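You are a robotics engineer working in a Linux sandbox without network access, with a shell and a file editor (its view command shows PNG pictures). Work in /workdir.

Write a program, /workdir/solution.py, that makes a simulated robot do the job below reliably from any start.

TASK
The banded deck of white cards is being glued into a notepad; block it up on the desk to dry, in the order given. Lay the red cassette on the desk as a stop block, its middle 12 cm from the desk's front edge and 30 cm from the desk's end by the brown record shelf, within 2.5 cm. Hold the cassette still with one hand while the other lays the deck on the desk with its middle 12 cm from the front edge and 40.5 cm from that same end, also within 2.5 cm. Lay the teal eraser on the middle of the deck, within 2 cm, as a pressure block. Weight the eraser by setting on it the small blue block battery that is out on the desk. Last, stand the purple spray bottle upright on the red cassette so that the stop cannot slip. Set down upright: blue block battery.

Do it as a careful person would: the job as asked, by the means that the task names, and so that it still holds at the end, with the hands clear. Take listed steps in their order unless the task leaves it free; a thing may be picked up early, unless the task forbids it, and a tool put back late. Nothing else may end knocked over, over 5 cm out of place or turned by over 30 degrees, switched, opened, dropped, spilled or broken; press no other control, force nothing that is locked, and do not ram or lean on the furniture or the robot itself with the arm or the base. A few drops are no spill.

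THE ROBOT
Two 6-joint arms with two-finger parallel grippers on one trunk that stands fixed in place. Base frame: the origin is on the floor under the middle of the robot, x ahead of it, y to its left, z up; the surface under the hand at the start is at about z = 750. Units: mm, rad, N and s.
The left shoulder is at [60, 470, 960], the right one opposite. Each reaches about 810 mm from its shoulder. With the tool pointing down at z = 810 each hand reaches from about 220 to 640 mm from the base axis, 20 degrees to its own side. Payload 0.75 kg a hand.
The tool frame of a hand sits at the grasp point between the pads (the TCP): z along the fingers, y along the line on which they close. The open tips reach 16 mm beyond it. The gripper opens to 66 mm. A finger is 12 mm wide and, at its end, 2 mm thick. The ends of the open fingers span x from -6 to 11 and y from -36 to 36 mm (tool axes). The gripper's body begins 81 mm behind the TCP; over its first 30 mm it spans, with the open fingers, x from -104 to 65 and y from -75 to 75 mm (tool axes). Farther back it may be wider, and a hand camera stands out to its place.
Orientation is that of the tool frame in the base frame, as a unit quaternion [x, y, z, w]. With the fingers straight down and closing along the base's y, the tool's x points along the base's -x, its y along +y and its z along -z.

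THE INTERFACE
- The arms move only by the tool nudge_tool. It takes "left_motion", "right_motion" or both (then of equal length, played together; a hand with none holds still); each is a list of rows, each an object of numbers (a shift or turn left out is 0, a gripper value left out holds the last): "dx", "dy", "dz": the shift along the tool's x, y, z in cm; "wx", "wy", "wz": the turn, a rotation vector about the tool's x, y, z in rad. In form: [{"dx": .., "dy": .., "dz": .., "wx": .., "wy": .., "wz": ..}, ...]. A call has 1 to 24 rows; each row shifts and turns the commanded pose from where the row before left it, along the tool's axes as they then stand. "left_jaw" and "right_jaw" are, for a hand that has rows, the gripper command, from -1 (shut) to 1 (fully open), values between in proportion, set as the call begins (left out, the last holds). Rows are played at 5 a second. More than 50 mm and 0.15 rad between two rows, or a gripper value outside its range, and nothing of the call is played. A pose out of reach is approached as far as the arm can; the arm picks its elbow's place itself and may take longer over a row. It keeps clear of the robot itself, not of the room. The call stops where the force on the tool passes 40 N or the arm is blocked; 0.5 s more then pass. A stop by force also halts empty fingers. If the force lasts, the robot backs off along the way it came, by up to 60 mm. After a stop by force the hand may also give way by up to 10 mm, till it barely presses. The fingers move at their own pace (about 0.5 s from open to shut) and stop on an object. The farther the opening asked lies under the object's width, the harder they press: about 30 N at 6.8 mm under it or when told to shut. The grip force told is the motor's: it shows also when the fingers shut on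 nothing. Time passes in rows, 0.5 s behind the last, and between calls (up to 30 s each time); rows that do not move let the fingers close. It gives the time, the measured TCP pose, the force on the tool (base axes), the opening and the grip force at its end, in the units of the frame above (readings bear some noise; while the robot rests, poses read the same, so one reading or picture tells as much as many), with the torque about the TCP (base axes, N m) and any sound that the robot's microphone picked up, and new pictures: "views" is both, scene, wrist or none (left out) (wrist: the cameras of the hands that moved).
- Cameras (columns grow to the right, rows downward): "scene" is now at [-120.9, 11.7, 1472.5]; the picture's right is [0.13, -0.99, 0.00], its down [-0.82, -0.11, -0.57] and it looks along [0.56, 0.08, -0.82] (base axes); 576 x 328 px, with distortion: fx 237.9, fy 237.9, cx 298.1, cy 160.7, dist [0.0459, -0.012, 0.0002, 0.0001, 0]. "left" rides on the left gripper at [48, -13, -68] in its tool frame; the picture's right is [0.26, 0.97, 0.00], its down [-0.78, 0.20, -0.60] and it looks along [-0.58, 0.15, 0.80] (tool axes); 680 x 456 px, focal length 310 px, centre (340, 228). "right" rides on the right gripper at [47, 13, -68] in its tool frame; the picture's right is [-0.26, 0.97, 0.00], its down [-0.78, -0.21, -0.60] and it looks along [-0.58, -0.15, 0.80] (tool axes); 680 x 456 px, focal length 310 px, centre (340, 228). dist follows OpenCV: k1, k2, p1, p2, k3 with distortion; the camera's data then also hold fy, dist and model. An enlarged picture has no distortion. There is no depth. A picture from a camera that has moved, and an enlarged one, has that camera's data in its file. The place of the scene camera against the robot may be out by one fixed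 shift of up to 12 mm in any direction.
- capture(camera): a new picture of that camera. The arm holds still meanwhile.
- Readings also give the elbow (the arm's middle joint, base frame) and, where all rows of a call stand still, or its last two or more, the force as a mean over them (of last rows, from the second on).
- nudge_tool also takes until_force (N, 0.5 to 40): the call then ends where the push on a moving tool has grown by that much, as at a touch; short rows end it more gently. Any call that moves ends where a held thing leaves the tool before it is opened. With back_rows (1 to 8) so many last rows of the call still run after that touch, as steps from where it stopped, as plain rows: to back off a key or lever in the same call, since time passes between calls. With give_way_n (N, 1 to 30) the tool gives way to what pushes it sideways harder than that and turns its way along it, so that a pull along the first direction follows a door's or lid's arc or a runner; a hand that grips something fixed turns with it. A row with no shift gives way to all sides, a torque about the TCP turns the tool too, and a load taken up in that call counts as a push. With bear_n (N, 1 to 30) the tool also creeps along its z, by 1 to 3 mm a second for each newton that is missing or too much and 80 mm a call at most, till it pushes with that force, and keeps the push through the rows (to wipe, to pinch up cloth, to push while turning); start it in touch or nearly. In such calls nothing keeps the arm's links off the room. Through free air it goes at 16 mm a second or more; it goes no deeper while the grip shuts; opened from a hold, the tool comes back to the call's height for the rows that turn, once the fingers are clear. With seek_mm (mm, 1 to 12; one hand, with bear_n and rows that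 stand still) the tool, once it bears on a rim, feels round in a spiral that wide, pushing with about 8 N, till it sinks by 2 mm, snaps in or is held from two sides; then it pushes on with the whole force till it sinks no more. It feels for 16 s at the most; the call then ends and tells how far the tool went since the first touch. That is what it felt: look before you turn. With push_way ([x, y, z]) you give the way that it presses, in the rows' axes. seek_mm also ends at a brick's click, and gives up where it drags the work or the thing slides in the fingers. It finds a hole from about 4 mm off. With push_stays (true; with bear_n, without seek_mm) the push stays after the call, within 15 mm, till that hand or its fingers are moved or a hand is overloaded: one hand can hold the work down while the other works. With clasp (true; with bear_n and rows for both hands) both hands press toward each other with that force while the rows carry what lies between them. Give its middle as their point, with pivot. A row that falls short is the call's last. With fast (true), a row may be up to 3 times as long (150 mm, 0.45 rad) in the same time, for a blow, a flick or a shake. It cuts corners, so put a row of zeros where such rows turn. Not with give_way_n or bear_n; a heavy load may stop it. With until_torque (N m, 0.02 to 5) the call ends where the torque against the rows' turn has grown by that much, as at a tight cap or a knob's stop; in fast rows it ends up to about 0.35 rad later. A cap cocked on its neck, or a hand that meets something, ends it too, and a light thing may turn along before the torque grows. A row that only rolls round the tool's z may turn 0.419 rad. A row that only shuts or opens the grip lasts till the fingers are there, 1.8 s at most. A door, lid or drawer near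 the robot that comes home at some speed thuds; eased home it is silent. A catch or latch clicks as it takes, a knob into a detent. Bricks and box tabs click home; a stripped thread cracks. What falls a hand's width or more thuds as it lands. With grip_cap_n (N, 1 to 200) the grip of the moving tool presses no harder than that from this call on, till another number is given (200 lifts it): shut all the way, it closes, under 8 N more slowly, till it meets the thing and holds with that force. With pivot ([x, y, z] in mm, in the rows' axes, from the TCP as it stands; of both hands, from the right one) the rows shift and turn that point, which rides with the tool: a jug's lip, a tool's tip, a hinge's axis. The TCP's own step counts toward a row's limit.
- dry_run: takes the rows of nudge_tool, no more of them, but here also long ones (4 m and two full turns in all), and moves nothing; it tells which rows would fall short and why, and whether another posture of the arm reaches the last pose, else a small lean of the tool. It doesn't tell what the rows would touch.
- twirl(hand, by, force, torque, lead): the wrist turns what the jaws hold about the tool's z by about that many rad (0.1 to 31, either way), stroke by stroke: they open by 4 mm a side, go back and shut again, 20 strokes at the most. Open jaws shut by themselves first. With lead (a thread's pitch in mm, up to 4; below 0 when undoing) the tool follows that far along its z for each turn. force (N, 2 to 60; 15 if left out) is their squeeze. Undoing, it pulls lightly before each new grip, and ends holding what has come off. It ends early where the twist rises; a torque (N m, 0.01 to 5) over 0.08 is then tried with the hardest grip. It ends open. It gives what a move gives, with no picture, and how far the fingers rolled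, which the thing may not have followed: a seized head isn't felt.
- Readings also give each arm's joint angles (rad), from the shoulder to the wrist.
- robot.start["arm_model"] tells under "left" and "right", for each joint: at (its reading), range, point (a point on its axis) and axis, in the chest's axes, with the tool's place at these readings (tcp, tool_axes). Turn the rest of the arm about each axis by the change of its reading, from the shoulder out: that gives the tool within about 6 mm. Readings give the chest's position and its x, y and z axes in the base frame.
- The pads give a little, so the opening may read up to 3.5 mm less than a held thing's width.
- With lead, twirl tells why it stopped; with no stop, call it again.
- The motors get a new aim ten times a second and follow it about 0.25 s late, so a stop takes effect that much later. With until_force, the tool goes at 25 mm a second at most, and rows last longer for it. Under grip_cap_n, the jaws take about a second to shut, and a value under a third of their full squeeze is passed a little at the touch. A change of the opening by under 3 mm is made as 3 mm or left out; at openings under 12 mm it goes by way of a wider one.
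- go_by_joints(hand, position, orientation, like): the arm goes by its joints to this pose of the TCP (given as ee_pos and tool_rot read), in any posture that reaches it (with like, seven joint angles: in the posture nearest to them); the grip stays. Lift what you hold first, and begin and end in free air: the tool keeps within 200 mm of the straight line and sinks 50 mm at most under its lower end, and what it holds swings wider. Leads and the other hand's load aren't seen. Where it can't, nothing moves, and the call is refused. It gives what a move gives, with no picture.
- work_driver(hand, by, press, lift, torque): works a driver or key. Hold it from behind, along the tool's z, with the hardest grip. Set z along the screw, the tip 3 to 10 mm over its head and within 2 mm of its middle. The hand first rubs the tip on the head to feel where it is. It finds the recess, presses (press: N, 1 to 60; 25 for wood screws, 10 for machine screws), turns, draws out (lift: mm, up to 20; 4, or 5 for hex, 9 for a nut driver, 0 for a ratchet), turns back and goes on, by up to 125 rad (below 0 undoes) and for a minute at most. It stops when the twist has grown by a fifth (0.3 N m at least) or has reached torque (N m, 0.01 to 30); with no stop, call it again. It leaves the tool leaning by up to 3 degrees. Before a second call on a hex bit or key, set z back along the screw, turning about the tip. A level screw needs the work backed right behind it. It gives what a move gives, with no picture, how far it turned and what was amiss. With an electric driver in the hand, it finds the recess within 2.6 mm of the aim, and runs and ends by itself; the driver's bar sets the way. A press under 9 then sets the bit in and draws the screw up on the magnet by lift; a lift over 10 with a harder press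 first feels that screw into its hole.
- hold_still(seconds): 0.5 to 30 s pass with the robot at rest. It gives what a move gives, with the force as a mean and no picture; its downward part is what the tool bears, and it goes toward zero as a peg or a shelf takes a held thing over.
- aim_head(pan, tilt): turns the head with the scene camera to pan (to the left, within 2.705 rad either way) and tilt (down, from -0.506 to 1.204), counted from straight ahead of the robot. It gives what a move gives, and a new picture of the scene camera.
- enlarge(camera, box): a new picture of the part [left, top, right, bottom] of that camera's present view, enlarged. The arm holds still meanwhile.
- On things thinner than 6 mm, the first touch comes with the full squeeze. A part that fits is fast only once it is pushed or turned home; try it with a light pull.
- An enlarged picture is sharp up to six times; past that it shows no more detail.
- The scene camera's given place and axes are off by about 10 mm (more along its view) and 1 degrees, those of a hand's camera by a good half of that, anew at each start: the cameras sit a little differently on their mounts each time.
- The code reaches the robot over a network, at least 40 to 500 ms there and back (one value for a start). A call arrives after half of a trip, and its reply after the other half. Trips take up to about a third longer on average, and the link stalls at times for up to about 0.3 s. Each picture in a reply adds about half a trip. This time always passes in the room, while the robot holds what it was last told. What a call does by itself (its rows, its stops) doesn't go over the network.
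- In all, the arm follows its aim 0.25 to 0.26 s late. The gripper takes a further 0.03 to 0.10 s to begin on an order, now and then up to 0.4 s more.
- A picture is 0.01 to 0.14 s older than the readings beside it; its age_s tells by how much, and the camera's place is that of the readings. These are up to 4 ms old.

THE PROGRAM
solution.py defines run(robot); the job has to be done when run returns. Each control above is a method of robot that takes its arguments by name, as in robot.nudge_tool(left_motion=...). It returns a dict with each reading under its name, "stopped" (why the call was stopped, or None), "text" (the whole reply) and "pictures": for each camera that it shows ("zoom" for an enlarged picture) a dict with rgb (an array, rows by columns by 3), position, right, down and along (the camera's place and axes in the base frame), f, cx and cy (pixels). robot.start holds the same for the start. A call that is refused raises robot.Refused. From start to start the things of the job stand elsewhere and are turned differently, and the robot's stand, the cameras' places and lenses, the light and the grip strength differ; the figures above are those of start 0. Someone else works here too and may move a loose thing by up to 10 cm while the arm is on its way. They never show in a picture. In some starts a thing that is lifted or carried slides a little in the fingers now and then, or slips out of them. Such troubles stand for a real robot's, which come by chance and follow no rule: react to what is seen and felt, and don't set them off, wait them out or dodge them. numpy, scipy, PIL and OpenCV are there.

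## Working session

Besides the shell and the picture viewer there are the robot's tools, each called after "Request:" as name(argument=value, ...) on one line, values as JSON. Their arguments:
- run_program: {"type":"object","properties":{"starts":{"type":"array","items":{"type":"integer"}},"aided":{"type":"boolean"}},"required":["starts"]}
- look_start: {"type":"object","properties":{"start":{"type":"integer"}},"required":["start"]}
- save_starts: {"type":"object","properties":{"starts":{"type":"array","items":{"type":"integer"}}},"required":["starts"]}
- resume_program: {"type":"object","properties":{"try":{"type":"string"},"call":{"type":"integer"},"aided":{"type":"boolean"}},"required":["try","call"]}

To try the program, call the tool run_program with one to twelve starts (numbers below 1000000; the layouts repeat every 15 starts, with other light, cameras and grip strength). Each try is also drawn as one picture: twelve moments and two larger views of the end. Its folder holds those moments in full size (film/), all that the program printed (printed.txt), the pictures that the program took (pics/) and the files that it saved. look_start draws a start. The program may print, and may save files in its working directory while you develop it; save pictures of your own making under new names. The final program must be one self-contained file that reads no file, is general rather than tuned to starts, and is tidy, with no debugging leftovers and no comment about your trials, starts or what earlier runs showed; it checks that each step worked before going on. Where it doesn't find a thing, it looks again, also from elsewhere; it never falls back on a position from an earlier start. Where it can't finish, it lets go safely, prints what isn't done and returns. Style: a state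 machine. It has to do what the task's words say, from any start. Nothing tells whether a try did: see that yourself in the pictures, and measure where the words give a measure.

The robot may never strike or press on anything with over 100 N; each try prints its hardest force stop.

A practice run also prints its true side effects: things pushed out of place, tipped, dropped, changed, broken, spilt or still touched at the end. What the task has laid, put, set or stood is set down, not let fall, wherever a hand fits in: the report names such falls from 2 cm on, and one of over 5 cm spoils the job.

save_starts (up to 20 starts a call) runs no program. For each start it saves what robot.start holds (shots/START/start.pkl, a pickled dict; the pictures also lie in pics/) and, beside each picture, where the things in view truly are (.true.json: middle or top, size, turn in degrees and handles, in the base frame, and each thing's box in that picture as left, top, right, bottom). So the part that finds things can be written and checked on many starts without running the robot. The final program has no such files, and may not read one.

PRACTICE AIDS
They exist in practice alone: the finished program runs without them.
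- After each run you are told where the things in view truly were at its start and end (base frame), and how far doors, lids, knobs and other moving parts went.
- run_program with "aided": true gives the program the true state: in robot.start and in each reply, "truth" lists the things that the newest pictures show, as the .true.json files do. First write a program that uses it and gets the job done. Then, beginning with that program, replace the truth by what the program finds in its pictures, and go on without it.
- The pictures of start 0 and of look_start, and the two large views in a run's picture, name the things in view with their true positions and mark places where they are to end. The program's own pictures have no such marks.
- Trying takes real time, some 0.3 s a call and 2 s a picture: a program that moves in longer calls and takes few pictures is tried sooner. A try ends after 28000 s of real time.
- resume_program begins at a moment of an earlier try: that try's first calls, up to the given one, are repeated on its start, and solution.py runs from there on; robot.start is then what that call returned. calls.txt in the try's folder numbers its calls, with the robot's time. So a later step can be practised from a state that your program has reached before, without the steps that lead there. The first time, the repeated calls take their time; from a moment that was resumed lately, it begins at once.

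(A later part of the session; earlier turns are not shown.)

```bash
cd /workdir && cat src/40_arm.py src/50_desk.py
```

```text
# ---------------------------------------------------------------- moving an arm

JOINT_RANGE = np.array([[-2.95, -1.7, 0.62, -2.9, 0.22, -2.9], [2.95, 1.12, 3.0, 2.9, 2.1, 2.9]])
FINGER_BALLS = [(4, -3, 9), (7, -20, 14), (10, -40, 22), (10, -62, 25)]  # outward from the pad, z, radius
BODY_BALLS = [(0, y, -93, 20) for y in (-60, -30, 0, 30, 60)] + [
    (52, -13, -76, 19), (52, 13, -76, 19), (-5, 0, -120, 34), (-50, 0, -122, 22), (-82, 0, -122, 30),
    (0, 0, -165, 33), (0, 0, -200, 38)]
FOREARM_BALLS = [(0, 0, -z, 40) for z in (55, 110, 170, 235, 300)]
PARKING = {"left": shift(200, 420, 1100) @ pointing(-0.5, 0.0), "right": shift(250, -450, 1080) @ pointing(0.5, 0.0)}
COMPLIANCE = np.array([5.0, 6.5, 3.7]) * 1e-6  # of the three big joints, rad per N mm
PATH_STEPS = 50


def softness(q):
    """How far each joint sags from its command under the arm's weight, and how far friction makes it trail."""
    strain = math.sin(q[1] + 0.2) + 0.7 * math.sin(q[1] + q[2])
    return np.array([0, -18, -3, 0, 0, 0]) * strain * 1e-3, np.array([2.5, 9 + 7 * abs(strain), 5.5, 2, 2, 3]) * 1e-3


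def bulges(low):
    """Offsets along a path that bend it aside and, unless it is to stay low, well upward."""
    random, share = np.random.default_rng(1), np.linspace(0, 1, PATH_STEPS)
    offsets = [np.zeros((PATH_STEPS, 3))]
    for size in np.geomspace(20, 300, 120):
        knots = [0, random.uniform(0.1, 0.45), random.uniform(0.55, 0.9), 1]
        bends = size * (random.normal(0, 0.5, 3) + random.normal(0, 0.2, (2, 3)))
        bends[:, Z] = np.abs(bends[:, Z]) * (random.choice([0, 0, 0.1, 0.5]) if low else 1.5)
        offsets.append(np.column_stack([np.interp(share, knots, [0, *way, 0]) for way in bends.T]))
    return np.array(offsets)


@dataclass
class Load:
    """A thing in a hand, and its pose in the tool frame."""
    thing: Thing
    within: np.ndarray


class Arm:
    """One arm with its gripper and camera. Its poses are true ones, after calibration."""

    def __init__(self, robot, hand):
        self.robot, self.hand = robot, hand
        self.linkage = Linkage(hand, robot.start)
        self.load = None
        self.read(robot.start)
        self.aim = self.q + softness(self.q)[0]  # the motor angles that were last commanded
        self.effort = np.zeros(3)  # the force read at the end of the last move, less the load's weight

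    def read(self, reply):
        self.q, self.gap = joints_in(reply, self.hand), reply[self.hand + "_finger_gap"]

    @property
    def pose(self):
        return self.linkage.true_tool(self.q)

    # -- reach and room

    def angles(self, poses):
        """Motor angles for poses, and how far they stay inside the joints' range (below 0: out of reach)."""
        q = self.linkage.motor_angles(poses)
        spare = np.minimum(q - JOINT_RANGE[0], JOINT_RANGE[1] - q).min(-1)
        return np.nan_to_num(q), np.nan_to_num(spare, nan=-1.0)

    def balls(self, q, gap=None):
        """Centres and radii of balls that fill hand and forearm; without a gap, the fingers are left out."""
        _, wrist, tool = self.linkage.frames(q + self.linkage.deviation(q))
        fingers = [] if gap is None else [(0, side * (gap / 2 + out), z, radius)
                                          for side in (1, -1) for out, z, radius in FINGER_BALLS]
        hand, forearm = np.array(fingers + BODY_BALLS, float), np.array(FOREARM_BALLS, float)
        centres = np.concatenate([apply(tool, hand[:, :3]), apply(wrist, forearm[:, :3])], -2)
        return centres, np.r_[hand[:, 3], forearm[:, 3]]

    def solids(self, pose=None):
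        """Hand and forearm as they are, or as they would be in a pose."""
        balls = self.balls(self.q, self.gap) if pose is None else self.balls(self.angles(pose)[0], OPENING)
        return [Solid(shift(*centre), np.zeros(3), radius) for centre, radius in zip(*balls)]

    def direct_lines(self, start, goal, load):
        """The plainest ways between two poses. A load turns either way about the vertical and keeps its height."""
        if load is None:
            return self.linkage.true_tool(np.linspace(*self.angles(np.array([start, goal]))[0], PATH_STEPS))[None]
        spin = yaw_of(goal @ np.linalg.inv(start))
        lines = np.array([sweep(start, goal, way, PATH_STEPS)
                          for way in (spin, spin - math.copysign(2 * math.pi, spin))])
        feet = load.thing.foot(lines @ load.within)
        return shift(z=np.linspace(feet[0, 0], feet[0, -1], PATH_STEPS) - feet) @ lines

    def route(self, start, goal, solids, load=None, margin=30.0):
        """A path of motor angles between two poses that keeps clear of the solids, or None.

        A load stays low, and may pass close over what is lower still.
        """
        spare = self.angles(np.array([start, goal]))[1]
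        if spare[1] < 0:
            return None
        lines = self.direct_lines(start, goal, load)
        for offsets in (np.zeros((1, PATH_STEPS, 3)), bulges(low=load is not None)):
            poses = (shift(*np.moveaxis(offsets, -1, 0))[:, None] @ lines).reshape(-1, PATH_STEPS, 4, 4)
            paths, leeway = self.angles(poses)
            turns = np.abs(np.diff(paths, axis=1)).max(2)
            possible = (leeway.min(1) > min(spare[0], 0) - 0.04) & (turns.max(1) < 0.4)
            if not possible.any():
                continue
            poses, paths = poses[possible], paths[possible]
            steps = np.linalg.norm(np.diff(poses[..., :3, 3], axis=1), axis=-1) + 40 * turns[possible]
            cost = steps.sum(1)
            room = clearance(*self.balls(paths, self.gap if load is None else OPENING / 2), solids) / margin
            if load is not None:
                carried = apply(poses @ load.within, load.thing.bulk)
                feet = carried[..., Z].min(-1)
                tall = [solid for solid in solids if solid.top() > max(feet.min() - 4, solids[0].top())]
                room = np.minimum(room, clearance(carried, 0.0, tall) / (0.8 * margin))
                cost += 8 * (feet.mean(1) - feet.min())
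            tightest = np.minimum(room[:, 0], room[:, -1])
            if len(offsets) == 1 and (room.min(1) < np.minimum(tightest, 1) - 0.1).all():
                continue
            cost += 25 * (crowding(room[:, 1:], 1.0) * steps).sum(1)
            cost[room.min(1) < np.minimum(tightest - 0.1, 0.3)] = np.inf
            if cost.min() < np.inf:
                return paths[cost.argmin()]
        return None

    # -- motion

    def nudge(self, rows, **options):
        reply = self.robot.nudge_tool(**{self.hand + "_motion": rows}, **options)
        self.read(reply)
        if any(rows) or "bear_n" in options:
            self.effort = np.add(reply[self.hand + "_ft_force"], (0, 0, self.load.thing.weight if self.load else 0))
        if reply["stopped"]:
            raise Setback(reply["stopped"])
        return reply

    def lag(self):
        """How far the joints trail their command: as was planned, unless the motors' effort tells otherwise."""
        sag, play = softness(self.q)
        lag = np.clip(self.aim - self.q - sag, -play, play)
        wrists = self.linkage.frames(self.q + 1e-3 * np.eye(4, 6, -1))[1][:, :3, 3]
        felt = -COMPLIANCE * (1e3 * (wrists[1:] - wrists[0]) @ self.effort) - 0.27 * sag[:3]
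        lag[:3] = np.where(np.abs(felt - lag[:3]) > 0.008, felt, lag[:3])
        return lag

    def follow(self, path, pace, rest=1):
        """Follows a path of motor angles, easing in and out; pace is the mean travel per row."""
        tools = self.linkage.frames(path)[2]
        steps = np.maximum(np.linalg.norm(np.diff(tools[:, :3, 3], axis=0), axis=1),
                           250 * np.linalg.norm(np.diff(tools[:, :3, :3], axis=0), axis=(1, 2)) / math.sqrt(2))
        travel = np.r_[0, np.cumsum(steps + 1e-6)]
        marks = travel[-1] * (1 - np.cos(np.linspace(0, math.pi, 2 + math.ceil(travel[-1] / pace)))) / 2
        wanted = np.column_stack([np.interp(marks, travel, joint) for joint in path.T])
        lag, rows = self.lag(), []
        self.aim = self.q + softness(self.q)[0] + lag
        for before, q in zip(np.vstack([self.q, wanted[1:-1]]), wanted[1:]):
            sag, play = softness(q)
            lag = np.clip(lag + 12 * (q - before), -play, play)
            rows += self.rows(self.aim, q + sag + lag)
            self.aim = q + sag + lag
        rows += [{}] * rest
        for first in range(0, len(rows), 24):
            self.nudge(rows[first:first + 24])

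    def rows(self, start, end):
        """Rows that take the commanded pose from one set of motor angles to another."""
        step = between(*self.linkage.frames([start, end])[2])
        if np.linalg.norm(step[:3]) > 48 or np.linalg.norm(step[3:]) > 0.145:
            return self.rows(start, (start + end) / 2) + self.rows((start + end) / 2, end)
        return [dict(zip(("dx", "dy", "dz", "wx", "wy", "wz"), (step * [0.1, 0.1, 0.1, 1, 1, 1]).tolist()))]

    def travel(self, goal, solids, margin=30.0, short=0.0):
        """Goes to a pose, or till it is so far short of it, round whatever is in the way."""
        paths = (self.route(self.pose, goal, solids, self.load, share * margin) for share in (1, 0.6))
        path = next((path for path in paths if path is not None), None)
        if path is None:
            raise Setback(f"no free way for the {self.hand} hand")
        left = np.linalg.norm(self.linkage.true_tool(path)[:, :3, 3] - goal[:3, 3], axis=1)
        self.follow(path[:2 + np.nonzero(left >= short)[0][-1]], 22 if self.load is None else 12)

    def glide(self, *stops, pace=8, rest=1):
        """Goes in straight lines through poses."""
        path, spare = self.angles(np.concatenate([sweep(a, b) for a, b in zip((self.pose, *stops), stops)]))
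        if spare.min() < -0.15 or np.abs(np.diff(path, axis=0)).max() > 0.5:
            raise Setback(f"out of reach for the {self.hand} hand")
        self.follow(path, pace, rest)

    def settle(self, goal, tolerance=1.8):
        """Goes to a pose and corrects what the soft joints leave."""
        for _ in range(3):
            self.glide(goal, rest=2)
            if np.linalg.norm(between(self.pose, goal)[:3]) < tolerance:
                break

    def press_down(self, force, rows, stay=False):
        """Creeps straight down till the hand bears on something with this force. Returns the view from there."""
        return self.look(rows, bear_n=force, push_way=(-self.pose[Z, :3]).tolist(), push_stays=stay)

    def set_gap(self, gap):
        self.nudge([{}] * 3, **{self.hand + "_jaw": float(np.clip(2 * gap / OPENING - 1, -1, 1))})

    def look(self, rows=2, **options):
        picture = self.nudge([{}] * rows, views="wrist", **options)["pictures"][self.hand]
        return View(picture, self.linkage, self.q, self.gap)


# ---------------------------------------------------------------- what is known of the desk

PLATFORM = Solid.spanning((-400, 176), (-700, 700), (0, 834))  # the robot's own stand
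WORK_AREA = ((200, 700), (-400, 400))  # what the arms reach
FRONT_RIM = 4.0  # by which the lit top stops short of the front edge
FROM_FRONT = 120.0
FROM_END = {CASSETTE: 300.0, DECK: 405.0}
RESTS_ON = {ERASER: DECK, BATTERY: ERASER, BOTTLE: CASSETTE}
ALLOWED = {CASSETTE: (14, 17), DECK: (19, 19), ERASER: (15, 15), BATTERY: (17, 10), BOTTLE: (20, 18)}  # along, across
BERTH = {BATTERY: 3.0, BOTTLE: 5.0}  # more room for what tips easily
CLEAR = 0.65  # fit that leaves no room for a better one
SURE = 0.45  # fit from which a thing counts as found
LIKELY = 0.3  # fit that bears out what is expected anyway


class Desk:
    """The desk's corner, the things' last seen poses, and how far the job has got."""

    def __init__(self):
        self.front, self.end, self.level = None, None, DESK_HEIGHT
        self.poses = {}
        self.doubtful = set(THINGS)  # to be looked for before they are relied on
        self.laid = ()

    def area(self):
        return WORK_AREA if self.front is None else ((self.front, self.front + 430), (self.end - 800, self.end))

    def around(self, thing):
        return tuple((middle - 130, middle + 130) for middle in self.middle(thing)[:2])

    def middle(self, thing):
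        return (self.poses[thing] @ shift(z=thing.size[Z] / 2))[:3, 3]

    def solids(self, but=()):
        """What to keep clear of, the desk top first: the stand, the gear at the back and the things of the job."""
        back = self.area()[X][1]
        fixed = [Solid.spanning((0, 1500), (-1500, 1500), (0, self.level)), PLATFORM,
                 Solid.spanning((back - 30, 1500), (-1500, 1500), (0, self.level + 30)),
                 Solid.spanning((back + 70, 1500), (-1500, 1500), (0, self.level + 250))]
        return fixed + [replace(solid, radius=BERTH.get(thing, 0.0))
                        for thing in self.poses if thing not in but for solid in self.solids_of([thing])]

    def solids_of(self, things):
        return [solid for thing in things for solid in thing.solids(self.poses[thing])]

    # -- seeing

    def find_corner(self, views):
        """Finds the front edge and the left end, where the white top stops. Tells whether both are clear."""
        views = [view.without([PLATFORM.corners().clip((0, -700, 700))] if view.gap is None else []) for view in views]
        x, y = np.meshgrid(np.arange(120.0, 640), np.arange(520.0, -300, -1), indexing="ij")
        white = colour_share(views, "white", np.dstack([x, y, np.full(x.shape, self.level)]))

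        def rise(profile):
            """Where a profile turns white for good, and by how much. The shaded rim below the top doesn't count."""
            near = 20 + np.cumsum(0.5 - profile)[20:300].argmax()
            outside, inside = np.median(profile[max(near - 80, 0):near]), np.median(profile[near:near + 80])
            return near - 20 + np.cumsum(0.65 * inside - profile[near - 20:near + 40]).argmax(), inside - outside

        row, front_step = rise(np.percentile(white[:, 340:700], 60, axis=1))
        column, end_step = rise(np.percentile(white[row + 10:row + 230], 60, axis=0))
        self.front, self.end = x[row, 0] - FRONT_RIM, y[0, column]
        return min(front_step, end_step) > 0.4

    def find_level(self, views):
        """Takes the height of the top from the flat things that lie on it."""
        heights = []
        for thing in (CASSETTE, DECK):
            if thing in self.poses:
                pose = self.poses[thing]
                clear = [view for view in views if thing.outline.support(pose[None], [view], 4.0)[0][0] > 0.4]
                if len(clear) > 2:
                    heights.append(thing.outline.fit(pose, clear, RESTING * [1, 1, 6, 1, 1, 1])[Z, 3])
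        rise = np.mean(heights) - self.level if heights else 0.0
        self.level += rise
        self.poses = {thing: shift(z=rise) @ pose for thing, pose in self.poses.items()}

    def views_of(self, thing, views):
        """The views, less what the taller things hide."""
        tops = {some: max(solid.top() for solid in self.solids_of([some])) for some in self.poses}
        taller = self.solids_of(other for other in tops if tops[other] > tops.get(thing, np.inf) + 5)
        return [view.without(solid.corners() for solid in taller) for view in views]

    def could_rest(self, thing, pose):
        """Whether a thing in this pose is borne under its middle, and is not inside another."""
        points = apply(pose, thing.bulk)
        beneath = np.r_[points[:, :2].mean(0), points[:, Z].min() - 4]
        others = self.solids_of(other for other in self.poses if other is not thing and other not in self.doubtful
                                and other.foot(self.poses[other]) < beneath[Z] + 8)
        borne = beneath[Z] < self.level or clearance(beneath[None], 0.0, others) < 1
        return borne and clearance(points + [0, 0, 4], 0.0, others) > -3

    def adopt(self, thing, fits, enough):
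        """Takes the likeliest of some poses, if it fits well enough. Tells whether it does."""
        heading = self.poses[thing][:3, X] if thing in self.poses else np.zeros(3)

        def merit(fit):
            pose, quality = fit
            as_before = not is_lying(pose) and pose[:3, X] @ heading > 0
            return quality + 0.05 * pose[Z, Z] + 0.1 * as_before + 0.2 * self.could_rest(thing, pose)

        pose, quality = max(fits, key=merit)
        if quality >= enough:
            self.poses[thing] = pose
        return quality >= enough

    def search(self, thing, views, area=None, enough=SURE):
        """Looks for a thing that stands or lies on the desk or on a flat thing. Tells whether it is found."""
        floors = [(area or self.area(), self.level)]
        for base in RESTS_ON.values():
            if thing in RESTS_ON and base is not thing and base in self.poses and base not in self.doubtful:
                x, y, z = (self.poses[base] @ shift(z=base.size[Z]))[:3, 3]
                floors.append((((x - 40, x + 40), (y - 55, y + 55)), z))
        views = self.views_of(thing, views)
        return self.adopt(thing, [fit for floor in floors for stance in (np.eye(4), *thing.stances)
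                                  for fit in thing.find(views, *floor, stance)], enough)

    def trace(self, thing, views, enough):
        """Looks for a thing that has been shifted, but neither tipped nor turned round. Tells whether it is found."""
        level, stance = thing.foot(self.poses[thing]), thing.stance_of(self.poses[thing])
        fits = thing.find(self.views_of(thing, views), self.around(thing), level, stance, any_yaw=False)
        return self.adopt(thing, fits, enough)

    def refit(self, thing, views, freedom=RESTING):
        """Measures a thing where it was last seen, in views from close by. Returns the fit; 0 if it is not there."""
        views = self.views_of(thing, views)
        shown = thing.outline.support(self.poses[thing][None], views, 1.5)[1][0]
        pose = thing.outline.fit(self.poses[thing], views, freedom if shown > 0.6 else UNTOUCHED)
        support = thing.outline.support(pose[None], views, 1.5)[0][0]
        if support < SURE:
            return 0.0
        self.poses[thing] = pose
        self.doubtful.discard(thing)
        return support

    def measure(self, thing, views, freedom=RESTING):
        """Measures a thing where it was last seen or, if it fits better, near there. Returns the fit, or 0."""
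        self.doubtful.add(thing)
        support = self.refit(thing, views, freedom)
        if support < CLEAR and self.trace(thing, views, max(support + 0.05, SURE)):
            return self.refit(thing, views, freedom)
        return support

    def watch(self, view):
        """Compares a view from afar with what is known. Follows loose things that have been moved; about
        those that are laid or stacked it only raises a doubt."""
        for thing, pose in list(self.poses.items()):
            views = self.views_of(thing, [view])
            if thing.outline.support(pose[None], views, 1.5)[1][0] < 0.5:
                continue
            seen = thing.outline.fit(pose, views, RESTING)
            support = thing.outline.support(seen[None], views, 1.5)[0][0]
            moved = np.linalg.norm(seen[:3, 3] - pose[:3, 3]) > 12
            if thing in self.laid or thing.foot(pose) > self.level + 5:
                if moved or support < LIKELY:
                    self.doubtful.add(thing)
                continue
            if moved and support >= SURE:
                self.poses[thing] = seen
            if support < CLEAR and not self.trace(thing, [view], max(support + 0.05, SURE)) and support < LIKELY:
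                self.doubtful.add(thing)

    # -- where things are to go

    def mark(self, thing):
        """The pose in which the task wants a thing."""
        if thing in RESTS_ON:
            return upright(self.poses[RESTS_ON[thing]]) @ shift(z=RESTS_ON[thing].size[Z])
        return shift(self.front + FROM_FRONT, self.end - FROM_END[thing], self.level) @ turn(Z, math.pi / 2)

    def goals(self, thing):
        """The poses to aim for: the mark, either way round. The deck keeps a small gap to the cassette."""
        goal = self.mark(thing)
        if thing is DECK:
            goal[Y, 3] = np.clip(self.poses[CASSETTE][Y, 3] - 107, goal[Y, 3] - 14, goal[Y, 3])
        return np.array([goal, goal @ turn(Z, math.pi)])

    def misplacement(self, thing, goal):
        """How far a thing is from resting at a goal, as a share of what is allowed."""
        off = np.linalg.solve(goal, self.poses[thing])
        rests = abs(off[Z, 3]) < 6 and off[Z, Z] > 0.99 and self.could_rest(thing, self.poses[thing])
        return np.linalg.norm(off[:2, 3] / ALLOWED[thing]) if rests else np.inf

    def in_place(self, thing):
        return thing in self.laid and thing not in self.doubtful and self.misplacement(thing, self.mark(thing)) < 1

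    def lying_on(self, thing):
        """The things that rest on a thing, or on what rests on it."""
        pose = self.poses[thing]
        length, width, height = thing.size
        above = Solid.spanning((2 - length / 2, length / 2 - 2), (2 - width / 2, width / 2 - 2), (height, 300), pose)
        return [other for other, at in self.poses.items() if other is not thing and not is_lying(pose)
                and other.foot(at) > pose[Z, 3] + 5 and above.distance(apply(at, other.bulk)).min() < 0]

    def in_the_way(self, thing):
        """The things that lie on a thing or where it is to go, the uppermost first."""
        place = thing.solids(self.goals(thing)[0])[0]
        blocking = []
        for other, pose in self.poses.items():
            margin = 1 if {thing, other} == set(FROM_END) and other in self.laid else 12
            points = apply(pose, other.bulk)
            beneath = points[:, Z].max() < place.corners()[:, Z].min() + 4
            if other is not thing and not beneath and place.distance(points).min() < margin:
                blocking += [other] + self.lying_on(other)
        return sorted(blocking + self.lying_on(thing), key=lambda other: -other.foot(self.poses[other]))

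    def free_spots(self, thing, near, attitudes, keep_free=()):
        """Poses on the desk, clear of the other things and of the places that the job needs."""
        spots = block(self.front + np.arange(70, 280, 20), self.end - np.arange(80, 660, 20), [self.level])
        needed = [solid for flat in FROM_END for solid in flat.solids(self.mark(flat))]
        columns = spots[:, None] + block([0], [0], np.arange(5, thing.size[Z], 50))
        room = clearance(columns, thing.size[X] / 2, [*self.solids(but=[thing])[1:], *needed, *keep_free], 120.0)
        cost = np.linalg.norm(spots[:, :2] - near[:2], axis=1) + 800 * crowding(room, 50 + thing.size[Z] / 4)
        best = spots[np.argsort(cost)[[0, 3, 9, 25]]]
        return (shift(*best.T)[:, None] @ attitudes).reshape(-1, 4, 4)
```

```bash
cd /workdir && cat src/60_handler.py
```

```text
# ---------------------------------------------------------------- handling

# From a grasp to where the hand's camera sees the whole thing, the best first.
VANTAGES = shift([35, 0, 60, -35, 45, 0], 0, [-85, -85, -60, -80, -52, -56])


# Two fingertips, spread apart, on top of the cassette.
PRESSING = Grip(tools_at([(x, 0, CASSETTE.size[Z]) for x in (-24, 0, 24)], 0, range(0, 360, 30), range(-40, 41, 10)),
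                0, 30, straight_in(30))


@dataclass
class Plan:
    """Which hand takes a thing, how, and where it puts it."""
    thing: Thing
    arm: Arm
    grip: Grip
    tool: np.ndarray  # the tool's pose in the thing's frame
    choice: int  # among the goals
    height: float  # at which the thing is carried

    def raised(self, pose):
        return shift(z=self.height - self.thing.foot(pose)) @ pose


def vantage_costs(arm, grasps, solids):
    """How awkward each vantage near each grasp is; infinite where it cannot be had."""
    q, spare = arm.angles(grasps[..., None, :, :] @ VANTAGES)
    room = clearance(*arm.balls(q, OPENING), solids)
    cost = crowding(spare, 0.08) + crowding(room, 20) + 0.12 * np.arange(len(VANTAGES))
    return np.where((spare > 0) & (room > 4), cost, np.inf)


def vantage(arm, grasp, solids):
    """A pose near a grasp from which to look at the thing."""
    return grasp @ VANTAGES[vantage_costs(arm, grasp, solids).argmin()]


def grasp_costs(arm, thing, pose, grip, stops, solids):
    """How awkward each of a grip's tool poses is with the thing in this pose; infinite where it cannot be had."""
    grasps, foot = pose @ grip.tools, thing.foot(pose)
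    tools = grasps @ stops[:, None]
    q, spare = arm.angles(tools)
    hand = arm.balls(q, grip.opening)
    tips = apply(tools, block([TIP[X]], (-grip.opening / 2 - 2, grip.opening / 2 + 2), [TIP[Z] - 3]))
    room = np.min([clearance(*hand, [solid for solid in solids if solid.top() >= foot + 14]),
                   clearance(*hand, [solid for solid in solids if solid.top() < foot + 14]) + 12,
                   clearance(*arm.balls(q), thing.solids(pose)) + 5,
                   2 * clearance(tips, 0.0, [solid for solid in solids if solid.top() > foot + 4])], 0)
    cost = 3 * (1 + grasps[:, Z, Z]) + 4 * crowding(room, 35).max(0) + crowding(spare, 0.35).max(0)
    cost += vantage_costs(arm, grasps, solids + thing.solids(pose)).min(-1)
    return np.where((spare.min(0) > 0) & (room.min(0) > 4), cost, np.inf)


class Handler:
    """Looks, picks up, sets down and holds, with either hand."""

    def __init__(self, robot):
        self.robot = robot
        self.arms = [Arm(robot, hand) for hand in HANDS]
        self.head, self.scene = Head(), robot.start["pictures"]["scene"]
        self.desk = Desk()
        self.random = np.random.default_rng(0)
        self.holder = None  # the arm that holds a thing down
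        self.snags = 0  # setbacks since a step last worked

    def other(self, arm):
        return self.arms[arm is self.arms[0]]

    def free_arms(self):
        return [arm for arm in self.arms if arm is not self.holder]

    def solids(self, arm):
        return self.desk.solids() + self.other(arm).solids()

    def park(self, *arms):
        """Takes hands up and out of the head's view, the higher one first."""
        for arm in sorted(arms, key=lambda arm: -arm.pose[Z, 3]):
            if arm is not self.holder and np.linalg.norm((arm.pose - PARKING[arm.hand])[:3, 3]) > 60:
                arm.travel(PARKING[arm.hand], self.solids(arm), 45)

    def jitter(self, costs):
        """Costs with some chance in them after a setback, so that a retry goes another way."""
        return costs + self.random.uniform(0, 0.6 * self.snags, np.shape(costs))

    # -- looking

    def overview(self):
        """An enlarged picture of the work area from the head, with the arms masked out."""
        points = np.r_[block(*WORK_AREA, [DESK_HEIGHT]), [(560, 250, DESK_HEIGHT + 230)]]
        local = apply(np.linalg.inv(camera_pose_in(self.scene)), points)
        pixels = local[:, :2] / local[:, 2:] * self.scene["f"] + (self.scene["cx"], self.scene["cy"])
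        size = np.array(self.scene["rgb"].shape[1::-1])
        half = size / 2 * min((np.ptp(pixels, axis=0) / size).max(), 0.9)
        middle = np.clip((pixels.min(0) + pixels.max(0)) / 2, half, size - half)
        box = np.r_[middle - half, middle + half].round().astype(int).tolist()
        picture = self.robot.enlarge(camera="scene", box=box)["pictures"]["zoom"]
        view = View(picture, self.head, camera_pose_in(picture))
        return view.without(solid.corners() for arm in self.arms for solid in arm.solids())

    def watch(self):
        """Checks from the head whether anything has been moved. Returns the view."""
        view = self.overview()
        self.desk.watch(view)
        return view

    def look_at(self, arm, target, distance, unlike=(), margin=40):
        """Views (one, or none) of a spot from a free place, in a posture unlike the given ones or else a near one."""
        count = 600
        tools = pointing(*(self.random.uniform(-limit, limit, count) for limit in (math.pi, 0.7, 0.45)))
        cameras = tools @ arm.linkage.mount()
        distances = distance * self.random.uniform(0.8, 1.2, (count, 1))
        tools[:, :3, 3] = target - cameras[:, :3, 3] - cameras[:, :3, Z] * distances
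        q, spare = arm.angles(tools)
        solids = self.solids(arm)
        good = (spare > 0.1) & (cameras[:, Z, Z] < -0.62) & (clearance(*arm.balls(q, arm.gap), solids) > margin)
        changes = np.linalg.norm((q - np.array([arm.q, *unlike])[:, None]) * [3, 3, 3, 1, 2, 0.7], axis=-1)
        merit = np.minimum(changes.min(0), 2.5) - 0.1 * changes[0] if len(unlike) else -changes[0]
        for index in [i for i in np.argsort(-merit) if good[i]][:5]:
            path = arm.route(arm.pose, tools[index], solids, margin=margin)
            if path is not None:
                arm.follow(path, 22)
                return [arm.look()]
        return []

    def look_round(self, arm, targets, count, margin=40):
        """So many views from unlike postures, going through the targets (a spot and a distance each) in turn."""
        views = []
        for spot, distance in itertools.islice(itertools.cycle(targets), 2 * count):
            if len(views) < count:
                views += self.look_at(arm, spot, distance, [view.reading for view in views], margin)
        return views

    def look_closely(self, thing):
        """Looks from several sides at where a thing is thought to be. Tells whether it is found there or near.

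        One that has fallen over gets a second round, to tell which way it lies.
        """
        desk, distance = self.desk, 190 + thing.size[Z] / 2
        for arm in sorted(self.free_arms(), key=lambda arm: np.linalg.norm(arm.linkage.shoulder - desk.middle(thing))):
            self.park(self.other(arm))
            views = self.look_round(arm, [(desk.middle(thing), distance)], 3)
            if views and (desk.search(thing, views, desk.around(thing)) or desk.refit(thing, views)):
                if is_lying(desk.poses[thing]):
                    views += self.look_round(arm, [(desk.middle(thing), distance)], 3)
                    desk.search(thing, views, desk.around(thing))
                return True
        return False

    def look_all_over(self, arm, thing):
        desk = self.desk
        self.park(self.other(arm))
        targets = [((desk.front + x, desk.end - 360 + arm.linkage.side * y, desk.level), 330)
                   for x, y in ((120, 180), (250, 20), (250, 180))]
        views = self.look_round(arm, targets, len(targets))
        return bool(views) and desk.search(thing, views)

    def seek(self, thing):
        """Looks for a thing where it is thought to be, then where the head sees it, then all over the desk.

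        The bottle is tall enough to be struck, so the head looks for it before a hand comes near.
        """
        desk = self.desk
        if thing is BOTTLE or thing not in desk.poses or not self.look_closely(thing):
            self.park(*self.arms)
            desk.search(thing, [self.overview()])
            if not (thing in desk.poses and self.look_closely(thing)
                    or any(self.look_all_over(arm, thing) for arm in self.free_arms())):
                raise Setback(f"the {thing.name} is not to be seen")
        desk.doubtful.discard(thing)

    def close_in(self, arm, thing, tool, hover):
        """Brings a hand to just short of a pose on a thing. Tells whether the thing was still about where it was."""
        desk, before = self.desk, self.desk.poses[thing]

        def stayed():
            step = between(before, desk.poses[thing])
            return np.linalg.norm(step[:3]) < 18 and np.linalg.norm(step[3:]) < 0.3

        self.park(self.other(arm))
        if arm.pose[Z, 3] < before[Z, 3] + thing.size[Z] + 40:
            self.park(arm)
        arm.set_gap(OPENING)
        lookout = vantage(arm, before @ tool, self.solids(arm))
        arm.travel(lookout, self.solids(arm))
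        overview, views = self.watch(), [arm.look()]
        if not desk.measure(thing, views + [overview] * (thing is BOTTLE)) or not stayed():
            return False
        arm.glide(desk.poses[thing] @ tool @ hover, pace=12)
        if thing is BOTTLE:
            self.watch()
        else:
            views.append(arm.look())
            if desk.refit(thing, views[1:]):
                desk.refit(thing, views)
            else:
                arm.glide(lookout, pace=12)
                if not desk.measure(thing, [arm.look()]) or not stayed():
                    return False
                arm.glide(desk.poses[thing] @ tool @ hover, pace=12)
        return stayed()

    # -- picking up and setting down

    def plan(self, thing, goals, ignoring=()):
        """The least awkward way to take a thing to one of the goals, or None."""
        pose, options = self.desk.poses[thing], []
        solids = self.desk.solids(but=(thing, *ignoring)) + (self.holder.solids() if self.holder else [])
        highest = max(thing.foot(pose), thing.foot(goals[0]))
        height = max(self.desk.level + 20, highest + 12 + thing.size[Z] / 25)
        for arm, grip in itertools.product(self.free_arms(), thing.grips):
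            pick = grip.cost + grasp_costs(arm, thing, pose, grip, grip.way_in, solids)
            for choice, goal in enumerate(goals if pick.min() < np.inf else ()):
                costs = pick + grasp_costs(arm, thing, goal, grip, np.array([grip.way_in[0], np.eye(4)]), solids)
                costs = self.jitter(costs) + 0.1 * np.linalg.norm(between(pose, goal)[3:])
                costs += np.linalg.norm((goal - pose)[:2, 3]) / 300
                options += [(cost, Plan(thing, arm, grip, tool, choice, height))
                            for cost, tool in zip(costs, grip.tools) if cost < np.inf]
        for _, plan in sorted(options, key=lambda option: option[0])[:25]:
            start, goal = (plan.raised(end) @ plan.tool for end in (pose, goals[plan.choice]))
            arm, around = plan.arm, solids + thing.solids(pose)
            if (arm.route(start, goal, solids, Load(thing, np.linalg.inv(plan.tool))) is not None
                    and arm.route(PARKING[arm.hand], vantage(arm, pose @ plan.tool, around), around) is not None):
                return plan
        return None

    def pick_up(self, plan):
        """Closes the fingers on the thing, and checks by their gap that they have it."""
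        arm, grip, pose = plan.arm, plan.grip, self.desk.poses[plan.thing]
        if grip.opening < OPENING:
            arm.set_gap(grip.opening)
        for stop in grip.way_in[1:]:
            arm.settle(pose @ plan.tool @ stop, 2.3)
        arm.set_gap(0)
        if not -5 < arm.gap - grip.width < 6:
            raise Setback(f"missed the {plan.thing.name}")
        within = np.linalg.inv(plan.tool)
        within[[X, Z], 3] = np.linalg.solve(arm.pose, pose)[[X, Z], 3]
        arm.load = Load(plan.thing, within)
        del self.desk.poses[plan.thing]

    def check_load(self, plan):
        """Sees that the thing is still held, and how far it has slid. Returns the hand's view, less the thing."""
        arm, load, outline = plan.arm, plan.arm.load, plan.thing.outline
        view = arm.look()
        if arm.gap < plan.grip.width - 6:
            raise Setback(f"the {load.thing.name} slipped out")
        views = [self.overview() if load.thing is BOTTLE else view]
        pose = outline.fit(arm.pose @ load.within, views, GRIPPED)
        if outline.support(pose[None], views, 1.0)[0][0] > LIKELY:
            load.within = np.linalg.solve(arm.pose, pose)
        return view.without(solid.corners() for solid in load.thing.solids(arm.pose @ load.within))

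    def lower_onto(self, plan, goal):
        """Lowers the thing till it rests, lets go and draws the fingers out."""
        arm = plan.arm
        tool = goal @ np.linalg.inv(arm.load.within)
        arm.settle(shift(z=7) @ tool)
        arm.glide(shift(z=2) @ tool, pace=3)
        arm.press_down(2, 6)
        self.release(plan, plan.thing.foot(goal))

    def release(self, plan, level):
        arm, thing = plan.arm, plan.thing
        pose = arm.pose @ arm.load.within
        pose = pose if is_lying(pose) else upright(pose)
        self.desk.poses[thing] = shift(z=level - thing.foot(pose)) @ pose
        self.desk.doubtful.add(thing)
        arm.load = None
        arm.set_gap(plan.grip.opening)
        arm.glide(arm.pose @ plan.grip.way_in[0], pace=5)

    def put_back(self, plan, hurry):
        """Gets rid of a load, if it is still held: on the bare desk nearby or, in a hurry, on what lies beneath."""
        arm, thing, desk = plan.arm, plan.thing, self.desk
        arm.nudge([{}] * 3)
        if arm.gap < plan.grip.width - 6:
            return self.release(plan, desk.level)
        pose = arm.pose @ arm.load.within
        lowered = shift(z=np.linspace(0, desk.level - thing.foot(pose), 40)) @ pose
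        blocked = clearance(apply(lowered, thing.bulk), 0.0, desk.solids()[1:]) < (0 if hurry else 5)
        rest = lowered[blocked.argmax() if blocked.any() else -1]
        if blocked.any() and not hurry:
            rest = desk.free_spots(thing, pose[:3, 3], thing.stance_of(pose))[0]
            arm.travel(plan.raised(rest) @ np.linalg.inv(arm.load.within), self.solids(arm))
        self.lower_onto(plan, rest)

    def back_off(self, arm):
        """Opens an empty hand and draws it back from where it is, as far as the arm allows."""
        arm.set_gap(arm.gap + 24)
        for goal in (arm.pose @ shift(z=-50), shift(z=50) @ arm.pose, arm.pose @ shift(z=-25)):
            if arm.angles(goal)[1] > -0.1:
                return arm.glide(goal, pace=12)

    # -- holding

    def hold_cassette(self, arm, keep_free):
        """Holds the cassette down with two fingertips, the hand clear of the given solids."""
        desk, pose = self.desk, self.desk.poses[CASSETTE]
        hands = arm.balls(arm.angles(pose @ PRESSING.tools)[0], PRESSING.opening)
        costs = grasp_costs(arm, CASSETTE, pose, PRESSING, PRESSING.way_in, desk.solids(but=[CASSETTE]))
        costs += 7 * crowding(clearance(*hands, keep_free), 60)
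        if costs.min() == np.inf:
            raise Setback("no way to hold the cassette")
        place = PRESSING.tools[self.jitter(costs).argmin()]
        if self.close_in(arm, CASSETTE, place, PRESSING.way_in[0]):
            tool = desk.poses[CASSETTE] @ place
            self.holder = arm
            arm.set_gap(PRESSING.opening)
            arm.settle(shift(z=10) @ tool, 2.5)
            arm.glide(shift(z=3) @ tool, pace=3)
            desk.refit(CASSETTE, [arm.press_down(4, 8, stay=True)])
            if abs(arm.pose[Z, 3] - tool[Z, 3]) > 7:
                raise Setback("the fingertips are not on the cassette")

    def release_hold(self):
        arm, self.holder = self.holder, None
        if arm is not None:
            arm.glide(shift(z=16) @ arm.pose, shift(z=16) @ arm.pose @ shift(z=-50), pace=6)
            arm.set_gap(OPENING)
```

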